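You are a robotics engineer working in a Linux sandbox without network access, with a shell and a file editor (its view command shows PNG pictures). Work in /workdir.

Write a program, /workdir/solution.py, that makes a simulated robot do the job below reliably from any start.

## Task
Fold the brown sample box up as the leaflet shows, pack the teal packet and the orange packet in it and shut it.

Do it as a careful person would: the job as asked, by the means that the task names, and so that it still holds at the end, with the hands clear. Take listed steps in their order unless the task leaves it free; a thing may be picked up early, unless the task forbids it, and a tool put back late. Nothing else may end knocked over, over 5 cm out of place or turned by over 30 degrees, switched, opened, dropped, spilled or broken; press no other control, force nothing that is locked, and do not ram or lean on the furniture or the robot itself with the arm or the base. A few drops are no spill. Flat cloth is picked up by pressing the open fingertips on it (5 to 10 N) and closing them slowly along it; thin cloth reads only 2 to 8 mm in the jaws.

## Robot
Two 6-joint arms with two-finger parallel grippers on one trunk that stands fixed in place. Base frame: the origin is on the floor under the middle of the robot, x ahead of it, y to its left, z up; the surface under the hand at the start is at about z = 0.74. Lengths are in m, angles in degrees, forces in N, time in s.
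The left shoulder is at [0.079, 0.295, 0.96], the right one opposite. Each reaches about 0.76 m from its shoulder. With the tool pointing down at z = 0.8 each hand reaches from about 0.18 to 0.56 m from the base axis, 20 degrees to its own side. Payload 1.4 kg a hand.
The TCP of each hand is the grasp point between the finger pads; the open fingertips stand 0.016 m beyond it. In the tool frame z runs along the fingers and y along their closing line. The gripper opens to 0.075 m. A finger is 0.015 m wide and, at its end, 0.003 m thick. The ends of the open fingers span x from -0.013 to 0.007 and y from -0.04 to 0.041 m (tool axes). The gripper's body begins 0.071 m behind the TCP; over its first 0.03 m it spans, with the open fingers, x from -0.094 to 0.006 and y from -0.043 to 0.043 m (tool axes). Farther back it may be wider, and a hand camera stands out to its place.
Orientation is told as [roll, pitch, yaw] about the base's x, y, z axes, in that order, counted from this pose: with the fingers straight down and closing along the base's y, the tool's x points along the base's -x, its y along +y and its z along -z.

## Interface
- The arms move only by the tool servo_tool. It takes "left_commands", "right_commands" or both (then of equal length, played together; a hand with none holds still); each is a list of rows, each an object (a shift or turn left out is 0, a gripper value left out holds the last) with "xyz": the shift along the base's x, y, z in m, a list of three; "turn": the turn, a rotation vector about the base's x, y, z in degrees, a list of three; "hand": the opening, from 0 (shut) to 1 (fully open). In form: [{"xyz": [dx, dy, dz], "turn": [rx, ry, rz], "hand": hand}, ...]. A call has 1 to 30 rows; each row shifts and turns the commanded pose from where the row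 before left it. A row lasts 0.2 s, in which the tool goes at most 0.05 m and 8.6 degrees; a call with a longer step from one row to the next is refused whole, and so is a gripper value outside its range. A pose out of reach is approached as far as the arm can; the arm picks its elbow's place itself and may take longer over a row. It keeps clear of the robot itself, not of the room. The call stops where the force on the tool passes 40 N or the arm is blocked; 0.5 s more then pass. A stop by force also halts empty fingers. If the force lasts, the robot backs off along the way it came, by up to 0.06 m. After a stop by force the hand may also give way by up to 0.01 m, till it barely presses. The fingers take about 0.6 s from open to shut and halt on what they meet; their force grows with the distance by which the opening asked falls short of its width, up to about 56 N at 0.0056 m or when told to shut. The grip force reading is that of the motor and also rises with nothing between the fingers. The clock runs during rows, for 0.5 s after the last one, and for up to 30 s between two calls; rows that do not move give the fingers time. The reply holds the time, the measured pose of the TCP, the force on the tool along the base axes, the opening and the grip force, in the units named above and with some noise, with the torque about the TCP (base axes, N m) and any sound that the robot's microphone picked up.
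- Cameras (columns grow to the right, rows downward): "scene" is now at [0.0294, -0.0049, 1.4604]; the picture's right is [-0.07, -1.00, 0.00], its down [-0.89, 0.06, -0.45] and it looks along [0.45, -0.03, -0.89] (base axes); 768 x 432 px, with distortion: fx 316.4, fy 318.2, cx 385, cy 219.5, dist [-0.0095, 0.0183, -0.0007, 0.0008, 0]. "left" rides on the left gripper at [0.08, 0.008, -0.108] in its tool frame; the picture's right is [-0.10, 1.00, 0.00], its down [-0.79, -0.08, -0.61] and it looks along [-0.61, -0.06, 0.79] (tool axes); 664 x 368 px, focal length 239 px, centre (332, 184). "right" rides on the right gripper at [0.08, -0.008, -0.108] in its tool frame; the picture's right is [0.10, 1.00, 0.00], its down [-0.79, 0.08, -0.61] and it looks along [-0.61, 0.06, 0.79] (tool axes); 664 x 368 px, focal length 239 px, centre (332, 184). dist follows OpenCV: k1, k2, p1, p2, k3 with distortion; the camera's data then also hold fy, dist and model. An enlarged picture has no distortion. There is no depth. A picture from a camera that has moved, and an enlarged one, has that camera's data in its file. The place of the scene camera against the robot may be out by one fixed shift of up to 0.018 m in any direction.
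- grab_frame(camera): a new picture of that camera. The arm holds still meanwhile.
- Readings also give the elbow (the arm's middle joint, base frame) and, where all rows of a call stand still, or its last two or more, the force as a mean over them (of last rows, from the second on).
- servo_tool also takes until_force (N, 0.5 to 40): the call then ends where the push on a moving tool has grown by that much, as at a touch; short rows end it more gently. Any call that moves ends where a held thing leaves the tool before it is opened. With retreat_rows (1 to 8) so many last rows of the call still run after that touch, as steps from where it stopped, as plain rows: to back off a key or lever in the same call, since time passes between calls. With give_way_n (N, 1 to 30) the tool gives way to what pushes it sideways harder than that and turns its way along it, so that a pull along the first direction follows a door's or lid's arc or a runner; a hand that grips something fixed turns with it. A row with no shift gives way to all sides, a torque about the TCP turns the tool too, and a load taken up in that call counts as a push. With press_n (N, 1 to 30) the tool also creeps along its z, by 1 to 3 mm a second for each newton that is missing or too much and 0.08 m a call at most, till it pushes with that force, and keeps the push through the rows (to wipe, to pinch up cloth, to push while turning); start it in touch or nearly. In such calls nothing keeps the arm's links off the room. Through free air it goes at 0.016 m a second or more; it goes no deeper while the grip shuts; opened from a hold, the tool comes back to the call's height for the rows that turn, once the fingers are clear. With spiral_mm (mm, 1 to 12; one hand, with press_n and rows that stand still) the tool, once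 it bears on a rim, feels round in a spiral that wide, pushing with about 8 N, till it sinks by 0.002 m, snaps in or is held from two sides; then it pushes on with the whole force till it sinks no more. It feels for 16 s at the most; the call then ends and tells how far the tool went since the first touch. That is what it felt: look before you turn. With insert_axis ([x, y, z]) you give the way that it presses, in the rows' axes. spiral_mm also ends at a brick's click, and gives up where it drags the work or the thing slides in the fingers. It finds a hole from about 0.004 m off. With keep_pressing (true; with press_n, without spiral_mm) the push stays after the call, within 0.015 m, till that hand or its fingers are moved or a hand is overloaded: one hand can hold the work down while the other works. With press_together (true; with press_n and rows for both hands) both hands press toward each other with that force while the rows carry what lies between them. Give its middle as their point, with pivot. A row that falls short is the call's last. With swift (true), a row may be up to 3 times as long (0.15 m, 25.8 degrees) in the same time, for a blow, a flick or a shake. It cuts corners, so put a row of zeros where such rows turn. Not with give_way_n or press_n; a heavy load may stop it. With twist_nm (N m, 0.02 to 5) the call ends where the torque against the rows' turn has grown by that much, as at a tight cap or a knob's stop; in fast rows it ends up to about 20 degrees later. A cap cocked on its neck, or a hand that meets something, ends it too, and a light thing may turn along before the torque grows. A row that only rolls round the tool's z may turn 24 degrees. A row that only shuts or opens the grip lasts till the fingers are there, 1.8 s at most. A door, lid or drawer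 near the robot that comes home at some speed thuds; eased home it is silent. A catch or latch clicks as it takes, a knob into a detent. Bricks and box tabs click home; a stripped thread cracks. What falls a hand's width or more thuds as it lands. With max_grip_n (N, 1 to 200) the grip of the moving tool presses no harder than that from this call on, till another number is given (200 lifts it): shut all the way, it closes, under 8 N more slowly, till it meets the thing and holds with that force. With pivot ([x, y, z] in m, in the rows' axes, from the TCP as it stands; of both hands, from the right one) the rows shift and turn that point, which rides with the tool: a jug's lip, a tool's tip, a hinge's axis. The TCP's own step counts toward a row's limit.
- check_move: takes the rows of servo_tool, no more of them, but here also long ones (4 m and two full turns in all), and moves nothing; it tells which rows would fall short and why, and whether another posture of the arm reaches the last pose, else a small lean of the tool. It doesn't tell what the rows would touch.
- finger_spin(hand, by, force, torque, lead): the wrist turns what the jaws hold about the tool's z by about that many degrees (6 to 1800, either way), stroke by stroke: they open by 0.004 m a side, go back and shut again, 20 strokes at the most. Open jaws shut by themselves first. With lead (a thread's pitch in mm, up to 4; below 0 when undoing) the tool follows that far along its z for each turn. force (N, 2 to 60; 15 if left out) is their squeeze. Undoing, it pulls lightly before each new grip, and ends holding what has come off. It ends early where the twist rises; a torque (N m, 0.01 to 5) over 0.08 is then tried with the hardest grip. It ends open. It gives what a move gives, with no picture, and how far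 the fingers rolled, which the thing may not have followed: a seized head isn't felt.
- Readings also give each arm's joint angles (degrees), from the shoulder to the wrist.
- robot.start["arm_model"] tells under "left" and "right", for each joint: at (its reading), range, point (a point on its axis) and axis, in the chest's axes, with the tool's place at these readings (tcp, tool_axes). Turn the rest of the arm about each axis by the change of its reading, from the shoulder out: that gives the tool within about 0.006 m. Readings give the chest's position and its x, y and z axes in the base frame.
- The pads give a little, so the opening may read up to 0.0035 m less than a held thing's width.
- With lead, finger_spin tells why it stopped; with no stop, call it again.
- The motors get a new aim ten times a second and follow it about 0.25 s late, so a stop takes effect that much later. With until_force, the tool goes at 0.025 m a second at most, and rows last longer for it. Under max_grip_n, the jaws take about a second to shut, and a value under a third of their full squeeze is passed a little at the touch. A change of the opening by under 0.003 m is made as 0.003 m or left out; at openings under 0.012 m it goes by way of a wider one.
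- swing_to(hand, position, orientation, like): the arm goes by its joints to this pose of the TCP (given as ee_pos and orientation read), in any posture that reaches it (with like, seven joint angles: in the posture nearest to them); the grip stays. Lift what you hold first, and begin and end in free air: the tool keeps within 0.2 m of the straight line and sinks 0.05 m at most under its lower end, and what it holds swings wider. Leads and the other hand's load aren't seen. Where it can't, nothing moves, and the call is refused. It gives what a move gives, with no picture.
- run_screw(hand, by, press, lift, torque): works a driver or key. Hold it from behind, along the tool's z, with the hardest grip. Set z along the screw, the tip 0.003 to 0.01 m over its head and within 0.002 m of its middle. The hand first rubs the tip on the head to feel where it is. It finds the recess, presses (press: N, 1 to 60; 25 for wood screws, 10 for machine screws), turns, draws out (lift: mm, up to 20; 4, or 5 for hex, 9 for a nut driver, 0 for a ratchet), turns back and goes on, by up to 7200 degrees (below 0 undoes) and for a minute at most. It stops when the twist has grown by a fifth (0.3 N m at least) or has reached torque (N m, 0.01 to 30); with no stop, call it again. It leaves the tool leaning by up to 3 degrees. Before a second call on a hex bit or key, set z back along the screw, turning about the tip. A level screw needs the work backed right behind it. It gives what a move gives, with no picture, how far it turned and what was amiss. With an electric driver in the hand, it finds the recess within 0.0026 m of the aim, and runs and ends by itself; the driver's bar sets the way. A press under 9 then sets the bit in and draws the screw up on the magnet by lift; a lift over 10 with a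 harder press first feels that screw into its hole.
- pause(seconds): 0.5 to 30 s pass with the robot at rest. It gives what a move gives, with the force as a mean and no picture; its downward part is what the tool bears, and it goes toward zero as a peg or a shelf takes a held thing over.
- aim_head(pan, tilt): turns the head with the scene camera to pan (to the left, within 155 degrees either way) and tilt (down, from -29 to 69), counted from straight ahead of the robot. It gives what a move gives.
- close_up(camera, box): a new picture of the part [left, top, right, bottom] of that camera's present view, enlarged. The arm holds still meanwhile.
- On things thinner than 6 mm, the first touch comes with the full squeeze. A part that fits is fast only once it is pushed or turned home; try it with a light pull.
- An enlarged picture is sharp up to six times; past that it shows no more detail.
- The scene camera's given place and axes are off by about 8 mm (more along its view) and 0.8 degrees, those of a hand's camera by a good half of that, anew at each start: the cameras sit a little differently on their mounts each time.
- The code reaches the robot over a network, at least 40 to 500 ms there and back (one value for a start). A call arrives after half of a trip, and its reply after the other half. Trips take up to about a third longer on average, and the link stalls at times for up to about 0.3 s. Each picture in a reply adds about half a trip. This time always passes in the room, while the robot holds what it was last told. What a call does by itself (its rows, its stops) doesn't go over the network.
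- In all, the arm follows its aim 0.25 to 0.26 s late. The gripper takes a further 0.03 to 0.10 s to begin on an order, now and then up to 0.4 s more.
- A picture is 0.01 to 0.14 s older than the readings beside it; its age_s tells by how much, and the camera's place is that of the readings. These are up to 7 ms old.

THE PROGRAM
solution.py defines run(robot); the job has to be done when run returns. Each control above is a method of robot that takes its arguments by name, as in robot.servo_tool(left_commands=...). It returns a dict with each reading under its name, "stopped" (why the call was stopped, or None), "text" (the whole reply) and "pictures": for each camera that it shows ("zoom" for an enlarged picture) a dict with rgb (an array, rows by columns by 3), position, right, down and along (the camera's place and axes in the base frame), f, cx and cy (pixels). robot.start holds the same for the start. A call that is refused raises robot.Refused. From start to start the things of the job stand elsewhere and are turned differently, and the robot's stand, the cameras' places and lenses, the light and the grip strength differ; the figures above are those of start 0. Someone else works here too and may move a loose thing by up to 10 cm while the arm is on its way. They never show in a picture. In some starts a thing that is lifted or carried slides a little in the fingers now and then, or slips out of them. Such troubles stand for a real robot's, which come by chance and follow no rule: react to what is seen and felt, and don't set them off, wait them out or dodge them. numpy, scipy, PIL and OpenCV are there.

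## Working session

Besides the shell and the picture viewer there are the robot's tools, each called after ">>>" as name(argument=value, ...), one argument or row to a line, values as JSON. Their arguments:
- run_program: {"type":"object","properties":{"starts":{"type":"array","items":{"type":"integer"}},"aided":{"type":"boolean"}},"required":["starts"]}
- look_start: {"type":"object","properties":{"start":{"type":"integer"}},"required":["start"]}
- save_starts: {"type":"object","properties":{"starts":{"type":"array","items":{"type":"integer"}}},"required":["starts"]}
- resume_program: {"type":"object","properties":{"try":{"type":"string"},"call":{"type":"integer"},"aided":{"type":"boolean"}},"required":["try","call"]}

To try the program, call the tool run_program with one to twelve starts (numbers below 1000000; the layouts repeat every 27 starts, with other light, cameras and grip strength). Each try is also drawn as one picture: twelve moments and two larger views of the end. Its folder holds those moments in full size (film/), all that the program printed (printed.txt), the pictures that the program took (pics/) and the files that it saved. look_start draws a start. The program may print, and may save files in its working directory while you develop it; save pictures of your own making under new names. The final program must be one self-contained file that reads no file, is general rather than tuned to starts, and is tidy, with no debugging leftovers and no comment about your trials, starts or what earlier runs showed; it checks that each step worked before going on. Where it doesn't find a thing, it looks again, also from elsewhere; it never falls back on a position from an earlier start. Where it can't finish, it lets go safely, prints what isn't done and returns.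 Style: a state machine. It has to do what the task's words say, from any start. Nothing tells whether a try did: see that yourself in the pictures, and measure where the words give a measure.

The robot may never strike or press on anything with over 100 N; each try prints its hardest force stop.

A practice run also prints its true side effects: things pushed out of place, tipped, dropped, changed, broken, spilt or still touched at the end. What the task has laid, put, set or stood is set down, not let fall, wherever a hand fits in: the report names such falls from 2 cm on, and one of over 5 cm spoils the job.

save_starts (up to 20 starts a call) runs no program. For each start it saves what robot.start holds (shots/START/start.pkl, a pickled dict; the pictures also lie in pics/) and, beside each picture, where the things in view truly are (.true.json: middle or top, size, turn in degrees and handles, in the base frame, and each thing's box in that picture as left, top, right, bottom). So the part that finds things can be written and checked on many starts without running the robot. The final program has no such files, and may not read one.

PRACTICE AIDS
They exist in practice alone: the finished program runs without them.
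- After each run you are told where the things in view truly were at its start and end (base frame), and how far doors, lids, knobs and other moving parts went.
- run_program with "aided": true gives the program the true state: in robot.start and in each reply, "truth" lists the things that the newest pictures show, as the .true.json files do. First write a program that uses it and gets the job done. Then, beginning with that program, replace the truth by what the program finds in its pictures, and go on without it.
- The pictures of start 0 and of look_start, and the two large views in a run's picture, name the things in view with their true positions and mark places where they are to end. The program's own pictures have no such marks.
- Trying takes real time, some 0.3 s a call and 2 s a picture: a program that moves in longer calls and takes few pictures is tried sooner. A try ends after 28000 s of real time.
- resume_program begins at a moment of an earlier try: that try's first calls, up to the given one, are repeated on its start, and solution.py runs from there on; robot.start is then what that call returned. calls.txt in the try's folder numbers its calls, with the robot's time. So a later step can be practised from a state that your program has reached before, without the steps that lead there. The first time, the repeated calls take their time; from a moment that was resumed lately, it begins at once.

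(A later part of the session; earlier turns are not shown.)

```bash
cd /workdir; wc -l src/*.py dev/*.py; cat src/a_head.py src/b_arm.py src/c_model.py
```

```text
   109 src/a_head.py
   189 src/b_arm.py
   146 src/c_model.py
   254 src/d_vision.py
   110 src/e_find.py
   255 src/f_rig.py
   160 src/g_plan.py
   251 src/h_work.py
   570 src/i_job.py
    28 dev/body.py
    10 dev/build.py
    49 dev/dry.py
    24 dev/dv.py
     9 dev/e1.py
    19 dev/e2.py
    22 dev/e3.py
    15 dev/e4.py
    29 dev/e5.py
    30 dev/e6.py
    28 dev/e7.py
    25 dev/e8.py
    12 dev/e9.py
    41 dev/gapfit.py
   122 dev/harness.py
    10 dev/lay.py
   119 dev/lib.py
    14 dev/mkstock.py
    25 dev/off.py
    21 dev/rect.py
     8 dev/s1.py
     8 dev/tr.py
    13 dev/v4.py
     9 dev/vo.py
     5 dev/x.py
    51 dev/x_close.py
  2790 total
import itertools
import math
from collections import Counter
from contextlib import suppress

import cv2
import numpy as np
from scipy.optimize import least_squares
from scipy.spatial import ConvexHull, cKDTree
from scipy.spatial.distance import cdist
from scipy.spatial.transform import Rotation

ACROSS, ALONG, UP = np.eye(3)
TABLE = 0.74
MM = 0.001


class Trouble(Exception):
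    """A step did not go as planned."""


class Slipped(Trouble):
    """What was between the fingers has left them."""


# ---------------------------------------------------------------- geometry

def unit(v):
    v = np.asarray(v, float)
    return v / np.linalg.norm(v)


def capped(v, most):
    return v * min(1.0, most / (np.linalg.norm(v) + 1e-9))


def twist(vector):
    return cv2.Rodrigues(np.array(vector, float))[0]


def twist_of(R):
    return Rotation.from_matrix(R).as_rotvec()


def turn(axis, degrees):
    return twist(unit(axis) * np.radians(degrees))


def heading(v):
    return np.degrees(np.arctan2(v[1], v[0]))


def toward(degrees):
    return turn(UP, degrees)[:, 0]


def wrap(degrees):
    return (degrees + 180.0) % 360.0 - 180.0


def axes(z, y):
    """Tool axes with the fingers along z, closing as nearly along y as can be."""
    z = unit(z)
    y = unit(y - z * (z @ np.asarray(y, float)))
    return np.column_stack([np.cross(y, z), y, z])


def steps(start, end, size):
    """Even steps of at most that size, with both ends."""
    return np.linspace(start, end, 1 + max(1, math.ceil(np.abs(np.subtract(end, start)).max() / size)))


class Pose:
    """A place with axes, or the rigid motion that leads there."""

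    def __init__(self, p=(0, 0, 0), R=np.eye(3)):
        self.p, self.R = np.array(p, float), np.array(R, float)

    @classmethod
    def about(cls, point, axis, degrees):
        R = turn(axis, degrees)
        return cls(point - R @ point, R)

    def __call__(self, points):
        return np.asarray(points) @ self.R.T + self.p

    def __matmul__(self, other):
        return Pose(self(other.p), self.R @ other.R)

    def __add__(self, shift):
        return Pose(self.p + shift, self.R)

    def inverse(self):
        return Pose(-self.p @ self.R, self.R.T)

    def back(self, distance):
        return self + -distance * self.R[:, 2]

    def apart(self, other):
        """Distance (m) and angle (degrees) to another pose."""
        cosine = ((self.R * other.R).sum() - 1) / 2
        return np.linalg.norm(self.p - other.p), math.degrees(math.acos(min(1.0, max(-1.0, cosine))))

    def line_to(self, other, size=8 * MM):
        """Poses along the straight way to another, without this one."""
        distance, angle = self.apart(other)
        spin = twist_of(other.R @ self.R.T)
        return [Pose(self.p + (other.p - self.p) * t, twist(spin * t) @ self.R)
                for t in steps(0, 1, 1 / max(distance / size, angle / 4, 1))[1:]]


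# ---------------------------------------------------------------- the arms

UPPER_ARM, FOREARM, WRIST, ELBOW_SET = 0.264, 0.25225, 0.074, 103.755
WRIST_IN_TOOL = np.array([-0.044, 0.0, -0.16625])
LOWEST = np.array([-120, -88, 14, -88, -88, -118.0])
HIGHEST = np.array([120, 118, 175, 88, 88, 118.0])
INSIDE = np.array([0.5, 0.5, 5, 0.5, 0.5, 0.5])
FRICTION_LAG = np.array([0.25, 0.85, 0.55, 0.5, 0.5, 0.35])
GREATEST_LAG = 2.8
LINK_RADII = np.array([42, 46, 60, 72, 56, 46, 42, 42, 50, 44, 36, 40, 40]) * MM
BALL = np.array([unit(v) for v in itertools.product((-1, 0, 1), repeat=3) if any(v)])
TIP = 16 * MM
WIDE = 75 * MM


class Solid:
    """A convex piece of the hand, from rectangles (z, x from, x to, y from, y to) in mm along the tool."""

    def __init__(self, *sections):
        self.corners = np.array([[x, y, z] for z, x0, x1, y0, y1 in sections
                                 for x in (x0, x1) for y in (y0, y1)]) * MM
        self.planes = np.unique(ConvexHull(self.corners).equations.round(6), axis=0)
        self.skin = np.unique(np.vstack([steps(a, b, 12 * MM) for a, b in itertools.combinations(self.corners, 2)
                                         if (np.abs(np.array([a, b]) @ self.planes[:, :3].T + self.planes[:, 3])
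                                             < 1e-5).all(0).sum() > 1]).round(4), axis=0)

    def gap(self, points):
        return (self.planes[:, :3] @ points.T + self.planes[:, 3:]).max(0).min(initial=1.0)


FINGER = [Solid((16, -5, 7, 0, 3), (-19, -38, 7, 0, 15.7)), Solid((-19, -38, 7, 0, 15.7), (-71, -94, 7, 0, 35))]
BODY = [Solid((-71, -94, 6, -43, 43), (-101, -94, 6, -43, 43)),
        Solid((-101, -94, -12, -31, 31), (-118, -94, -12, -31, 31)),
        Solid((-118, -75, -13, -31, 31), (-200, -75, -13, -31, 31)),
        Solid((-90, 62, 100, -24, 24), (-130, 62, 100, -24, 24)),
        Solid((-105, -13, 70, -16, 16), (-130, -13, 70, -16, 16))]
FINGER_SKIN, BODY_SKIN = (np.vstack([solid.skin for solid in solids]) for solids in (FINGER, BODY))


def hand_skin(pose, opening):
    finger = FINGER_SKIN + [0, opening / 2, 0]
    return pose(np.vstack([finger, finger * [1, -1, 1], BODY_SKIN]))


def hand_gaps(pose, opening, points):
    """How far the points keep from the fingers and from the rest of the hand."""
    local = (points - pose.p) @ pose.R
    local = local[(np.abs(local - [0, 0, -0.09]) < [0.14, 0.11, 0.15]).all(1)]
    beside = np.column_stack([local[:, 0], np.abs(local[:, 1]) - opening / 2, local[:, 2]])
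    return min(solid.gap(beside) for solid in FINGER), min(solid.gap(local) for solid in BODY)


def tips_at(point, R):
    """The tool pose that has the middle of the fingertips at the point."""
    return Pose(point, R).back(TIP)


def spare(joints):
    """Degrees left to the nearest joint limit, or millimetres to full stretch."""
    if joints is None:
        return -99.0
    return min((joints - LOWEST).min(), (HIGHEST - joints).min(), 64.5 * math.radians(joints[2] - LOWEST[2]) ** 2)


class Arm:
    """One arm: its kinematics, the errors found in its readings, and what it was last told.

    Joints (degrees) are azimuth, shoulder, elbow, wrist pitch, wrist side and roll, as they read.
    Poses are true ones unless they are called read.
    """

    def __init__(self, name, reply):
        self.name = name
        self.side = 1 if name == "left" else -1
        self.foot = np.array([0.06, 0.3 * self.side, 0.96])
        self.errors = np.zeros(6)
        self.mount = Pose()
        self.edges = np.array([-FRICTION_LAG, FRICTION_LAG])
        self.take(reply)
        self.opening = min(self.width, WIDE)
        self.forget_aim()

    def take(self, reply):
        turned = Rotation.from_euler("xyz", reply[self.name + "_orientation"], degrees=True).as_matrix()
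        self.read = Pose(reply[self.name + "_ee_pos"], turned @ np.diag([-1.0, 1.0, -1.0]))
        self.joints = self.solve(self.read, stretch=True)
        self.pose = self.pose_of(self.joints)
        self.width = reply[self.name + "_gripper_width"]

    def forget_aim(self):
        self.aim, self.wanted, self.way = self.read, self.joints, np.zeros(6)

    @property
    def goal(self):
        return self.pose_of(self.wanted)

    def chain(self, joints):
        """Elbow, end of the forearm, wrist centre and tool pose."""
        azimuth, shoulder, elbow, pitch, side, roll = np.radians(joints)
        ahead = np.array([math.cos(azimuth), math.sin(azimuth), 0.0])
        left = np.array([-ahead[1], ahead[0], 0.0])

        def rising(angle):
            return ahead * math.cos(angle) + UP * math.sin(angle)

        slope = math.pi / 2 - shoulder - elbow - pitch
        first = self.foot + 0.02 * ahead + UPPER_ARM * rising(math.pi / 2 - shoulder)
        second = first + FOREARM * rising(math.radians(ELBOW_SET) - shoulder - elbow)
        centre = second + WRIST * rising(slope)
        z = rising(slope) * math.cos(side) + left * math.sin(side)
        x, y = rising(slope - math.pi / 2), left * math.cos(side) - rising(slope) * math.sin(side)
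        R = np.array([x * math.cos(roll) + y * math.sin(roll), y * math.cos(roll) - x * math.sin(roll), z]).T
        return first, second, centre, Pose(centre - R @ WRIST_IN_TOOL, R)

    def solve(self, pose, stretch=False):
        """The joints for a read pose, or None where it is too far."""
        w = pose(WRIST_IN_TOOL) - self.foot
        azimuth = math.atan2(w[1], w[0])
        ahead = np.array([math.cos(azimuth), math.sin(azimuth), 0.0])
        x, y, z = pose.R.T
        side = math.asin(min(1.0, max(-1.0, z[1] * ahead[0] - z[0] * ahead[1])))
        slope = math.atan2(z[2], z @ ahead)
        slope -= 2 * math.pi * (slope > math.pi / 2)
        out, high = w @ ahead - 0.02 - WRIST * math.cos(slope), w[2] - WRIST * math.sin(slope)
        span = math.hypot(out, high)
        cosine = (UPPER_ARM ** 2 + span ** 2 - FOREARM ** 2) / (2 * UPPER_ARM * span)
        if cosine > 1 and not stretch:
            return None
        upper = math.atan2(high, out) + math.acos(min(1.0, cosine))
        fore = math.atan2(high - UPPER_ARM * math.sin(upper), out - UPPER_ARM * math.cos(upper))
        plain = ahead * math.sin(slope) - UP * math.cos(slope)
        set_off = math.radians(ELBOW_SET - 90)
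        return np.degrees([azimuth, math.pi / 2 - upper, set_off + upper - fore, fore - set_off - slope, side,
                           math.atan2(-y @ plain, x @ plain)])

    def pose_of(self, joints):
        return self.chain(joints + self.errors)[3]

    def joints_for(self, pose):
        joints = self.solve(pose)
        return None if joints is None else joints - self.errors

    def path_through(self, poses):
        """The joints along straight lines through the poses, or as near to them as the arm gets."""
        poses = [self.goal, *poses]
        poses = [pose for a, b in zip(poses, poses[1:]) for pose in a.line_to(b)]
        path = [np.clip(self.solve(pose, stretch=True) - self.errors, LOWEST + INSIDE, HIGHEST - INSIDE) for pose in poses]
        if any(self.pose_of(joints).apart(pose)[0] > 0.015 for joints, pose in zip(path, poses)):
            raise Trouble(f"the {self.name} arm cannot reach that far")
        return path

    def links(self, joints):
        """Points along the middle of the arm, from above the elbow to the motor that stands out from the wrist."""
        elbow, end, centre, _ = self.chain(joints + self.errors)
        square = turn(toward(joints[0] + 90), -90)
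        knee = elbow + (end - elbow) * 0.14 + square @ (end - elbow) * 0.17
        motor = centre + square @ (centre - end)
        return np.vstack([np.linspace(self.foot, elbow, 6)[3:], np.linspace(knee, end, 6),
                          np.linspace(end, centre, 3)[1:], np.linspace(centre, motor, 3)[1:]])

    def bodies(self, joints, opening):
        """The hand and forearm, each convex piece as a set of points."""
        fingers = [(solid.skin + [0, opening / 2, 0]) * [1, s, 1] for solid in FINGER for s in (1, -1)]
        pose, balls = self.pose_of(joints), self.links(joints)[:, None] + LINK_RADII[:, None, None] * BALL
        return [pose(piece) for piece in fingers + [solid.skin for solid in BODY]] + list(np.hstack([balls[1:], balls[:-1]]))

    def rows_to(self, joints):
        """The rows (mostly one) that bring the arm to these joints, led ahead by what friction holds back."""
        self.way = np.clip(self.way + (joints - self.wanted) / 0.15, -1, 1)
        self.wanted = joints
        lead = self.edges.mean(0) + self.way * (self.edges[1] - self.edges[0]) / 2
        before, self.aim = self.aim, self.chain(np.clip(joints + lead, LOWEST, HIGHEST))[3]
        shift, spin = self.aim.p - before.p, np.degrees(twist_of(self.aim.R @ before.R.T))
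        count = 1 + int(max(np.linalg.norm(shift) / 0.048, np.linalg.norm(spin) / 8.4))
        return [{"xyz": (shift / count).tolist(), "turn": (spin / count).tolist()} for _ in range(count)]

    def learn_lag(self):
        """In free air: note how far each joint stopped short, and turn those that went too far."""
        lag = self.solve(self.aim, stretch=True) - self.joints
        if np.abs(lag).max() > GREATEST_LAG:
            lag = lag * GREATEST_LAG / np.abs(lag).max() / 2
            self.aim = self.chain(self.joints + lag)[3]
        for edge, sign in zip(self.edges, (-1, 1)):
            sliding = self.way * sign > 0.9
            edge[sliding] = np.clip(lag, sign * FRICTION_LAG - 1.2, sign * FRICTION_LAG + 1.2)[sliding]
        short = self.wanted - self.joints
        self.way = np.where(np.abs(short) > 0.07, np.sign(short), 0.8 * self.way)

# ---------------------------------------------------------------- the carton

HALF = 1.5 * MM


class Panel:
    """One flat part of the blank. Its outline (mm) starts and ends at its hinge."""

    def __init__(self, parent, outward, outline):
        self.parent = parent
        self.outline = np.array([[x, y, 0.0] for x, y in outline]) * MM
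        self.pivot = (self.outline[0] + self.outline[-1]) / 2
        self.outward = np.array([*outward, 0.0])
        self.axis = np.cross(self.outward, UP)
        hull = cv2.convexHull(np.float32(outline))[:, 0] * MM
        along = np.roll(hull, -1, 0) - hull
        self.normals = along[:, ::-1] * [1, -1] / np.linalg.norm(along, axis=1)[:, None]
        self.offsets = (self.normals * hull).sum(1)
        low, high = self.outline.min(0), self.outline.max(0)
        grid = np.array([[x, y, 0.0] for x in steps(low[0], high[0], 7 * MM) for y in steps(low[1], high[1], 7 * MM)])
        rim = [steps(a, b, 5 * MM) for a, b in zip(self.outline, self.outline[1:])]
        self.dots = np.vstack([grid[self.covers(grid, -MM)], *rim])

    def covers(self, flat, rim=0.0):
        return (flat[:, :2] @ self.normals.T - self.offsets).max(1) < rim


def blank():
    """The blank with x to its right, y toward the lid and the middle of the base at the origin."""
    def even(half):
        return half + [(-x, y) for x, y in half[::-1]]

    panels = {"base": Panel(None, (0, 0), even([(71.5, -61.5), (71.5, 61.5)]))}
    for s, tag in ((1, "+"), (-1, "-")):
        def sided(points):
            return [(s * x, y) for x, y in points]

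        side = "side" + tag
        panels[side] = Panel("base", (s, 0), sided([(71.5, -58.3), (118.5, -58.3), (118.5, 58.3), (71.5, 58.3)]))
        panels["front ear" + tag] = Panel(side, (0, -1), sided(
            [(74.1, -58.3), (74.1, -117.6), (106.5, -117.6), (116.8, -98), (116.8, -58.3)]))
        panels["back ear" + tag] = Panel(side, (0, 1), sided(
            [(74.1, 58.3), (74.1, 114), (106.8, 114), (116.8, 94), (116.8, 58.3)]))
    panels["front"] = Panel("base", (0, -1), even([(72.6, -61.5), (72.6, -109.6)]))
    panels["top"] = Panel("front", (0, -1), even([(68.3, -109.6), (68.3, -116.5)]))
    panels["inner"] = Panel("top", (0, -1), even(
        [(65.3, -116.5), (65.3, -161.5), (56, -161.5), (54, -164.5), (23.5, -164.5), (21.5, -161.5)]))
    panels["back"] = Panel("base", (0, 1), even([(71.1, 61.5), (71.1, 109.6)]))
    panels["lid"] = Panel("back", (0, 1), even([(67.2, 109.6), (67.2, 222.7)]))
    panels["flap"] = Panel("lid", (0, 1), even([(61.5, 222.7), (50.6, 262.3)]))
    for s, tag in ((1, "+"), (-1, "-")):
        panels["wing" + tag] = Panel("lid", (s, 0), [(s * x, y) for x, y in [
            (67.2, 115.8), (74.2, 117.4), (83.2, 123.4), (93.3, 136.4), (106.5, 160.5), (106.5, 200.7), (67.2, 216)]])
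    return panels


PANELS = blank()
NAMES = list(PANELS)
HINGES = NAMES[1:]
SIDES, WINGS = ["side+", "side-"], ["wing+", "wing-"]
EARS = ["back ear-", "back ear+", "front ear-", "front ear+"]
SLOTS = [np.array([[s * 20.7, -57, 0], [s * 57, -57, 0], [s * 57, -52.4, 0], [s * 20.7, -52.4, 0]]) * MM
         for s in (1, -1)]


def carried_by(name):
    """The panel and all that hangs on it."""
    found = [name]
    for other in NAMES:
        if PANELS[other].parent in found:
            found.append(other)
    return found


class Carton:
    """Where the base lies and how far (degrees) each crease is folded."""

    def __init__(self, pose, angles=None):
        self.pose = pose
        self.angles = {**dict.fromkeys(HINGES, 0.0), **(angles or {})}
        self.frames = {"base": pose}
        for name in HINGES:
            panel = PANELS[name]
            self.frames[name] = self.frames[panel.parent] @ Pose.about(panel.pivot, panel.axis, self.angles[name])

    @classmethod
    def lying(cls, x, y, yaw, angles=None):
        return cls(Pose([x, y, TABLE + HALF], turn(UP, yaw)), angles)

    @property
    def yaw(self):
        return heading(self.pose.R[:, 0])

    @property
    def tilt(self):
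        return math.degrees(math.acos(min(1.0, self.pose.R[2, 2])))

    @property
    def gape(self):
        """How far (degrees) the lid stands above the level of the base."""
        return 180 - self.angles["back"] - self.angles["lid"]

    def bent(self, angles):
        return Carton(self.pose, {**self.angles, **angles})

    def moved(self, motion):
        return Carton(motion @ self.pose, self.angles)

    def at(self, x, y, z=0.0):
        return self.on("base", x, y, z)

    def on(self, name, x, y, z=0.0):
        """The place in the room of a point (mm) given on the flat blank."""
        return self.frames[name](np.array([x, y, z]) * MM)

    def hinge(self, name):
        """The middle and the axis of a crease in the room."""
        return self.frames[name](PANELS[name].pivot), self.frames[name].R @ PANELS[name].axis

    def corners(self, names=NAMES):
        return np.vstack([self.frames[n](PANELS[n].outline) for n in names])

    def dots(self, names=NAMES):
        return np.vstack([self.frames[n](PANELS[n].dots) for n in names])

    def pitched(self, y, degrees):
        """Tipped about the line across the blank at y (mm); above 0 the front rises."""
        return self.moved(Pose.about(self.at(0, y), -self.pose.R[:, 0], degrees))

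    def laid(self):
        return Carton.lying(*self.pose.p[:2], self.yaw, self.angles)


def between(start, end, share=1.0, size=20.0):
    """Cartons along the way from one to another, some millimetres or degrees apart."""
    spin = twist_of(end.pose.R @ start.pose.R.T)
    a, b = (np.array(list(carton.angles.values())) for carton in (start, end))
    distance, angle = start.pose.apart(end.pose)
    span = max(distance / MM / 2, angle, np.abs(b - a).max(), 1.0)
    return [Carton(Pose(start.pose.p + (end.pose.p - start.pose.p) * t, twist(spin * t) @ start.pose.R),
                   dict(zip(HINGES, a + (b - a) * t))) for t in steps(0, share, size / span)]


def through(cartons, size=20.0):
    return cartons[:1] + [c for a, b in zip(cartons, cartons[1:]) for c in between(a, b, size=size)[1:]]
```

```bash
cd /workdir; cat src/d_vision.py src/e_find.py
```

```text
# ---------------------------------------------------------------- seeing

def edge_marks(spacing=7 * MM):
    """Points along the blank's edges: panel, place, direction, outward normal, hinge or -1."""
    marks = []

    def add(index, a, b, inside, hinge=-1, skip=()):
        length = np.linalg.norm(b - a)
        along = (b - a) / length
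        out = np.cross(along, UP)
        out *= np.sign(out @ ((a + b) / 2 - inside))
        count = int(round(length / spacing))
        for k in range(count):
            p = a + (b - a) * (k + 0.5) / count
            if not any(child.covers((p + out * MM)[None])[0] for child in skip):
                marks.append((index, p, along, out, hinge))

    for index, (name, panel) in enumerate(PANELS.items()):
        children = [p for p in PANELS.values() if p.parent == name]
        middle = panel.outline.mean(0)
        for a, b in zip(panel.outline, panel.outline[1:]):
            if name != "base":
                add(index, a, b, middle, skip=children)
        if name != "base":
            add(index, panel.outline[-1], panel.outline[0], middle, index)
    for slot in SLOTS:
        for a, b in ((slot[0], slot[1]), (slot[2], slot[3])):
            add(0, a, b, (a + b) - slot.mean(0))
    return [np.array(column) for column in zip(*marks)]


MARK_PANEL, MARK_PLACE, MARK_ALONG, MARK_OUT, MARK_HINGE = edge_marks()
MARK_PARENT = np.array([NAMES.index(PANELS[NAMES[i]].parent or "base") for i in MARK_PANEL])
MOVED_BY = np.array([[NAMES[i] in carried_by(name) for name in HINGES] for i in MARK_PANEL])


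def step(x, at, width):
    return 0.5 + 0.5 * np.tanh((x - at) / width)


def tints(rgb, blur=0.8):
    """Log brightness, red over green and green over blue."""
    logs = np.log(cv2.GaussianBlur(np.float32(rgb), (0, 0), blur) + 4.0)
    return np.dstack([logs.mean(2), logs[..., 0] - logs[..., 1], logs[..., 1] - logs[..., 2]])


def grey_of(tint, guess):
    """The tint that grey things have in a picture, or the guess where it shows too few of them."""
    pixels = tint[::4, ::4].reshape(-1, 3)
    pixels = pixels[(pixels[:, 0] > np.percentile(pixels[:, 0], 90) - 0.9) & (pixels[:, 0] < 5.45), 1:]
    grey = np.array(guess)
    for reach in (0.22, 0.16, 0.12):
        near = pixels[np.linalg.norm(pixels - grey, axis=1) < reach]
        if len(near) < 0.08 * len(pixels):
            return np.array(guess)
        grey = np.median(near, axis=0)
    return grey


class View:
    """A picture with its camera, whose axes are the picture's right, down and along."""

    def __init__(self, picture, grey=(0.0, 0.05)):
        self.rgb = np.asarray(picture["rgb"])
        given = np.column_stack([picture["right"], picture["down"], picture["along"]])
        self.place(Pose(picture["position"], Rotation.from_matrix(given).as_matrix()))
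        self.f = np.array([picture["f"], picture.get("fy", picture["f"])], float)
        self.middle = np.array([picture["cx"], picture["cy"]], float) - 0.5
        self.size = np.array(self.rgb.shape[1::-1])
        if "dist" in picture:
            K = np.array([[self.f[0], 0, self.middle[0]], [0, self.f[1], self.middle[1]], [0, 0, 1]])
            self.rgb = cv2.undistort(self.rgb, K, np.array(picture["dist"], float))
        tint = tints(self.rgb)
        self.grey = grey_of(tint, grey)
        self.tint = tint - np.float32([0, *self.grey])
        red, yellow = cv2.GaussianBlur(self.tint[..., 1:], (0, 0), 0.8).transpose(2, 0, 1)
        self.card = np.float32(step(yellow, 0.2, 0.07) * step(red, 0.06, 0.05) * (1 - step(red, 0.6, 0.08)))
        self.layers = np.dstack([self.tint, self.card])
        self.screen = np.full(self.card.shape, 9.0, np.float32)

    def place(self, camera):
        self.camera, self.position, self.R = camera, camera.p, camera.R

    def hide_behind(self, bodies):
        """Note what these convex bodies, each a set of points, cover."""
        seen = [self.project(body) for body in bodies]
        seen = [(pixels[depth > 0.01], depth[depth > 0.01].min()) for pixels, depth in seen if (depth > 0.01).sum() > 3]
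        for pixels, depth in sorted(seen, key=lambda pair: -pair[1]):
            cv2.fillConvexPoly(self.screen, cv2.convexHull(np.int32(pixels)), float(depth))
        self.screen = cv2.erode(self.screen, np.ones((7, 7)))

    def project(self, points):
        local = (np.atleast_2d(points) - self.position) @ self.R
        depth = np.maximum(local[:, 2], 1e-3)
        return self.middle + self.f * local[:, :2] / depth[:, None], local[:, 2]

    def rays(self, pixels):
        pixels = np.atleast_2d(pixels)
        return np.column_stack([(pixels - self.middle) / self.f, np.ones(len(pixels))]) @ self.R.T

    def onto(self, pixels, height):
        rays = self.rays(pixels)
        return self.position + rays * ((height - self.position[2]) / rays[:, 2])[:, None]

    def shows(self, pixels, rim=3):
        return ((pixels > rim) & (pixels < self.size - 1 - rim)).all(-1)

    def read(self, layer, pixels):
        flat = np.float32(np.clip(pixels, -9e3, 9e3)).reshape(len(pixels), -1, 2)
        values = cv2.remap(layer, flat[..., 0], flat[..., 1], cv2.INTER_LINEAR, borderMode=cv2.BORDER_REPLICATE)
        return values.reshape(pixels.shape[:-1] + layer.shape[2:])


def first_hits(frames, eye, rays, skip=None, rim=0.0):
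    """How far along each ray (1 = its full length) it first meets a panel."""
    nearest = np.full(len(rays), np.inf)
    for index, name in enumerate(NAMES):
        frame = frames[name]
        start, way = (eye - frame.p) @ frame.R, rays @ frame.R
        reach = -start[2] / np.where(np.abs(way[:, 2]) < 1e-9, 1e-9, way[:, 2])
        hit = (reach > 0) & PANELS[name].covers(start + way * reach[:, None], rim)
        if skip is not None:
            hit &= (skip != index).all(0)
        nearest = np.where(hit, np.minimum(nearest, reach), nearest)
    return nearest


class Outline:
    """The edges of a carton that a view should show, with how each should look."""

    def __init__(self, carton, view, wanted=None):
        frames = carton.frames
        R = np.array([frames[n].R for n in NAMES])[MARK_PANEL]
        shift = np.array([frames[n].p for n in NAMES])[MARK_PANEL]
        place = np.einsum("nij,nj->ni", R, MARK_PLACE) + shift
        bend = np.array([0.0] + [carton.angles[n] for n in HINGES])[MARK_PANEL]
        crease = MARK_HINGE >= 0
        pixels, depth = view.project(place)
        keep = view.shows(pixels) & (depth > 0.03) & (depth < view.read(view.screen, pixels))
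        keep &= ~crease | (bend > 25)
        if wanted is not None:
            keep &= wanted
        ids = np.flatnonzero(keep)
        skip = np.array([MARK_PANEL[ids], np.where(crease[ids], MARK_PARENT[ids], -1)])
        lifted = place[ids] - view.position
        ids = ids[first_hits(frames, view.position, lifted, skip, 1.2 * MM) > 1 - 2.5 * MM / depth[ids]]

        R, place, pixels, crease = R[ids], place[ids], pixels[ids], crease[ids]
        along, out = np.einsum("nij,nj->ni", R, MARK_ALONG[ids]), np.einsum("nij,nj->ni", R, MARK_OUT[ids])
        sight = view.position - place
        face = R[:, :, 2] * np.sign((R[:, :, 2] * sight).sum(1))[:, None]
        tangent = view.project(place + along * MM)[0] - pixels
        scale = view.f[0] * MM / depth[ids]
        self.length = np.linalg.norm(tangent, axis=1)
        tangent /= self.length[:, None] + 1e-9
        normal = tangent[:, ::-1] * [1, -1]

        def across(offset):
            return ((view.project(place + offset)[0] - pixels) * normal).sum(1)

        normal *= np.where(across(out * MM) < 0, -1, 1)[:, None]
        near, far = across(face * HALF), across(-face * HALF)
        beyond = view.rays(pixels + normal * (np.maximum(4 * scale, 3))[:, None])
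        self.free = np.isinf(first_hits(frames, view.position, beyond, rim=MM))
        self.inner = np.where(crease & self.free, 1.5 * scale, near)
        self.outer = np.where(crease, self.inner, np.maximum(near, far))
        self.weight = np.where(crease & ~self.free, 0.4, 1.0) * np.minimum(self.length / scale * 1.5, 1)
        self.ids, self.place, self.pixels, self.depth = ids, place, pixels, depth[ids]
        self.tangent, self.normal, self.scale = tangent, normal, scale

    def likeness(self, view, offsets):
        """How much (0 to 1) the picture looks like each edge, when shifted across itself by the offsets."""
        def strip(shift):
            across = (offsets[None] + shift[:, None])[..., None, None] * self.normal[:, None, None]
            sideways = np.array([-1.0, -0.5, 0.0, 0.5, 1.0])[:, None] * (self.tangent * np.minimum(
                2.5 * self.length, 6)[:, None])[:, None, None]
            return view.read(view.layers, self.pixels[:, None, None] + across + sideways).mean(2)

        def contrast(a, b):
            change = np.linalg.norm((a - b)[..., :3] * [1, 1.5, 1.5], axis=-1)
            return change ** 2 / (change ** 2 + 0.2 ** 2)

        inside, outside = strip(self.inner - 3), strip(self.outer + 3)
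        edge = (contrast(strip(self.inner - 1), strip(self.inner + 1))
                + contrast(strip(self.outer - 1), strip(self.outer + 1))) / 2
        card = np.maximum(inside[..., 3], 0.15)
        return card * np.where(self.free[:, None], (0.15 + 0.85 * edge) * (1 - 0.85 * outside[..., 3]),
                               edge * (0.5 + 0.5 * outside[..., 3]))

    def pull(self, view, reach):
        """For each edge the shift (pixels) to its likeliest place within about reach, and the trust in it."""
        count = int(np.ceil(2.5 * reach / 0.75))
        offsets = np.arange(-count, count + 1) * 0.75
        like = self.likeness(view, offsets)
        shown = view.shows(self.pixels[:, None] + offsets[None, :, None] * self.normal[:, None])
        odds = like ** 3 * shown * np.exp(-0.5 * (offsets / reach) ** 2)
        total = odds.sum(1) + 1e-9
        shift = odds @ offsets / total
        spread = odds @ offsets ** 2 / total - shift ** 2
        return shift, self.weight * total / (total + 0.1) * reach ** 2 / (reach ** 2 + spread)

    def slopes(self, view):
        """Pixels across each edge per metre that its point moves in the room."""
        local = (self.place - view.position) @ view.R
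        g = self.normal * view.f / self.depth[:, None]
        return np.column_stack([g, -(g * local[:, :2]).sum(1) / self.depth]) @ view.R.T


def refine(carton, views, doubt, reaches=(8, 6, 4, 3, 2, 1.5, 1.5)):
    """Fit the carton's edges to the views.

    doubt gives the standard error of the first guess: "shift" (m) and "turn" (degrees) along
    the room's axes, and degrees under a crease's name. Returns the carton and the covariance left.
    """
    sigma = np.concatenate([np.broadcast_to(doubt.get("shift", 0.0), 3),
                            np.radians(np.broadcast_to(doubt.get("turn", 0.0), 3)),
                            np.radians([doubt.get(n, 0.0) for n in HINGES])]) + 1e-7
    first, state = carton, np.zeros(len(sigma))
    for reach in reaches:
        H, g = np.diag(sigma ** -2.0), -state / sigma ** 2
        for view in views:
            outline = Outline(carton, view)
            if not len(outline.ids):
                continue
            shift, trust = outline.pull(view, reach)
            slope = outline.slopes(view)
            J = [slope, np.cross(outline.place - carton.pose.p, slope)]
            for k, name in enumerate(HINGES):
                pivot, axis = carton.hinge(name)
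                way = np.cross(axis, outline.place - pivot)
                J.append(((way * slope).sum(1) * MOVED_BY[outline.ids, k])[:, None])
            J = np.hstack(J)
            weight = trust / (2.0 + 0.3 * reach ** 2)
            H += J.T @ (J * weight[:, None])
            g += J.T @ (shift * weight)
        state = state + np.linalg.solve(H, g)
        carton = Carton(Pose(first.pose.p + state[:3], twist(state[3:6]) @ first.pose.R),
                        {n: first.angles[n] + np.degrees(a) for n, a in zip(HINGES, state[6:])})
    return carton, np.linalg.inv(H)


def agreement(carton, views, slack=1.5, names=None):
    """The mean likeness of the edges that should show, and their number."""
    wanted = None if names is None else np.isin(MARK_PANEL, [NAMES.index(n) for n in names])
    total = count = 0.0
    for view in views:
        outline = Outline(carton, view, wanted)
        if len(outline.ids):
            like = outline.likeness(view, np.linspace(-slack, slack, 1 + 2 * int(np.ceil(slack)))).max(1)
            total += like @ outline.weight
            count += outline.weight.sum()
    return total / (count + 1e-6), count



# ---------------------------------------------------------------- finding things

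CELL = 4 * MM
MAP_X, MAP_Y = np.arange(0.0, 1.1, CELL), np.arange(-0.6, 0.7, CELL)
MAP = np.dstack([*np.meshgrid(MAP_X, MAP_Y, indexing="ij"), np.full((len(MAP_X), len(MAP_Y)), TABLE)])
PACKET = np.array([48, 75, 18]) * MM
PACKET_CORNERS = np.array(list(itertools.product((-0.5, 0.5), repeat=3))) * PACKET
PACKET_DOTS = np.array(list(itertools.product(*(steps(-h, h, 10 * MM) for h in PACKET / 2))))
COLOURS = ("teal", "orange")


def from_above(view, layer):
    """A layer of the view drawn on the map of the table's plane, and where the view shows that plane."""
    pixels = view.project(MAP.reshape(-1, 3))[0].reshape(*MAP.shape[:2], 2)
    return view.read(layer, pixels), view.shows(pixels) & (view.read(view.screen, pixels) > 5)


def blank_guesses(view):
    """Flat cartons that match the brown of the view best, one for each way round."""
    card, shown = from_above(view, view.card)
    brown = np.float32((card - 0.5) * shown)
    reach, found = 76, []
    padded = cv2.copyMakeBorder(brown, *[reach] * 4, cv2.BORDER_CONSTANT)
    for yaw in range(0, 360, 4):
        shape = np.zeros((2 * reach + 1,) * 2, np.float32)
        for panel in PANELS.values():
            cells = (panel.outline @ turn(UP, yaw).T)[:, 1::-1] / CELL + reach
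            cv2.fillPoly(shape, [np.int32(np.round(cells))], 1.0)
        match = cv2.matchTemplate(padded, 2 * shape - cv2.dilate(shape, np.ones((11, 11))), cv2.TM_CCORR)
        cell = np.unravel_index(match.argmax(), match.shape)
        found.append((match[cell], yaw, cell))
    best = max(found)
    other = max(f for f in found if abs(wrap(f[1] - best[1])) > 90)
    return [Carton.lying(*MAP[cell][:2], yaw) for _, yaw, cell in (best, other)]


def table_corner(view, carton):
    """The x of the table's front edge and the y of its right edge, from where its light top ends."""
    light = from_above(view, view.tint[..., 0])[0]
    middle = carton.at(0, 0)

    def edge(strip, places, low, high):
        rise = np.percentile(strip[4:] - strip[:-4], 60, axis=1)
        rise = np.where((places[2:-2] > low) & (places[2:-2] < high), np.maximum(rise, 0), 0)
        near = np.abs(np.arange(len(rise)) - rise.argmax()) < 5
        return np.average(places[2:-2][near], weights=rise[near] ** 2 + 1e-9)

    right = edge(light[(MAP_X > 0.32) & (MAP_X < 0.5)].T, MAP_Y, middle[1] - 0.45, middle[1])
    front = edge(light[:, (MAP_Y > right) & (MAP_Y < 0.3)], MAP_X, 0.1, middle[0])
    return front, right


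def other_things(view, corner, known):
    """Points on all that stands on the table besides the known bodies, taken as half as tall as it looks long."""
    tint, shown = from_above(view, view.tint)
    light = np.uint8(np.clip(tint[..., 0] * 45, 0, 255))
    odd = np.abs(np.float32(light) - cv2.medianBlur(light, 31)) > 0.33 * 45
    odd |= np.linalg.norm(tint[..., 1:], axis=2) > 0.3
    covered = np.zeros(odd.shape, np.uint8)
    for body in known:
        flat = view.onto(view.project(body)[0], TABLE)
        cv2.fillConvexPoly(covered, cv2.convexHull(np.int32((flat - MAP[0, 0])[:, 1::-1] / CELL)), 1)
    odd &= shown & (cv2.dilate(covered, np.ones((9, 9))) == 0)
    odd &= (MAP[..., 0] > corner[0] + 0.03) & (MAP[..., 1] > corner[1] + 0.02)
    odd = cv2.morphologyEx(np.uint8(odd), cv2.MORPH_CLOSE, np.ones((9, 9)))
    points = [np.zeros((0, 3))]
    for contour in cv2.findContours(odd, cv2.RETR_EXTERNAL, cv2.CHAIN_APPROX_NONE)[0]:
        rim = MAP[contour[::3, 0, 1], contour[::3, 0, 0]]
        if cv2.contourArea(contour) > 20:
            away = np.linalg.norm((rim - view.position)[:, :2], axis=1)
            height = np.clip(np.ptp(rim[:, 0]) * (view.position[2] - TABLE) / away.min() / 2, 0.04, 0.35)
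            points += [rim[away < away.min() + 0.15] + z * UP for z in steps(0.01, height, 0.025)]
    points = np.vstack(points)
    return points[points[:, 0] < 0.9]


def packet_mask(view, colour):
    red, yellow = view.tint[..., 1], view.tint[..., 2]
    mask = (red < -0.4) & (np.abs(yellow) < 0.2) if colour == "teal" else (red > 0.47) & (yellow > 0.4)
    return cv2.medianBlur(np.uint8(mask & (view.screen > 5)), 3)


def find_packet(view, colour, floor=TABLE):
    """The pose of a packet that lies flat at that height, from the outline of its colour, or None."""
    mask = cv2.morphologyEx(packet_mask(view, colour), cv2.MORPH_CLOSE, np.ones((5, 5)))
    ways = np.array([toward(a)[:2] for a in range(0, 360, 10)])
    best = (2.0 * MM, None)
    for contour in cv2.findContours(mask, cv2.RETR_EXTERNAL, cv2.CHAIN_APPROX_NONE)[0]:
        rim = np.float64(contour[:, 0])
        flat = view.onto(rim, floor + PACKET[2])
        area = cv2.contourArea(cv2.convexHull(np.float32(flat[:, :2]))) / (PACKET[0] * PACKET[1])
        if not 0.6 < area < 2.2 or not view.shows(rim, 1).all():
            continue
        extent = (rim @ ways.T).max(0) + 0.5
        scale = view.project(flat.mean(0))[1][0] / view.f[0]

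        def lying(x):
            return Pose([x[0], x[1], floor + PACKET[2] / 2], turn(UP, x[2]))

        def misfit(x):
            return ((view.project(lying(x)(PACKET_CORNERS))[0] @ ways.T).max(0) - extent) * scale - x[3]

        for yaw in (0, 60, 120):
            fit = least_squares(misfit, [*flat.mean(0)[:2], yaw, 0], x_scale=[MM, MM, 1, MM], loss="soft_l1", f_scale=MM)
            error = np.abs(fit.fun).mean() + max(0.0, abs(fit.x[3]) - 2 * MM - scale) / 2
            if error < best[0]:
                best = (error, lying(fit.x))
    return best[1]
```

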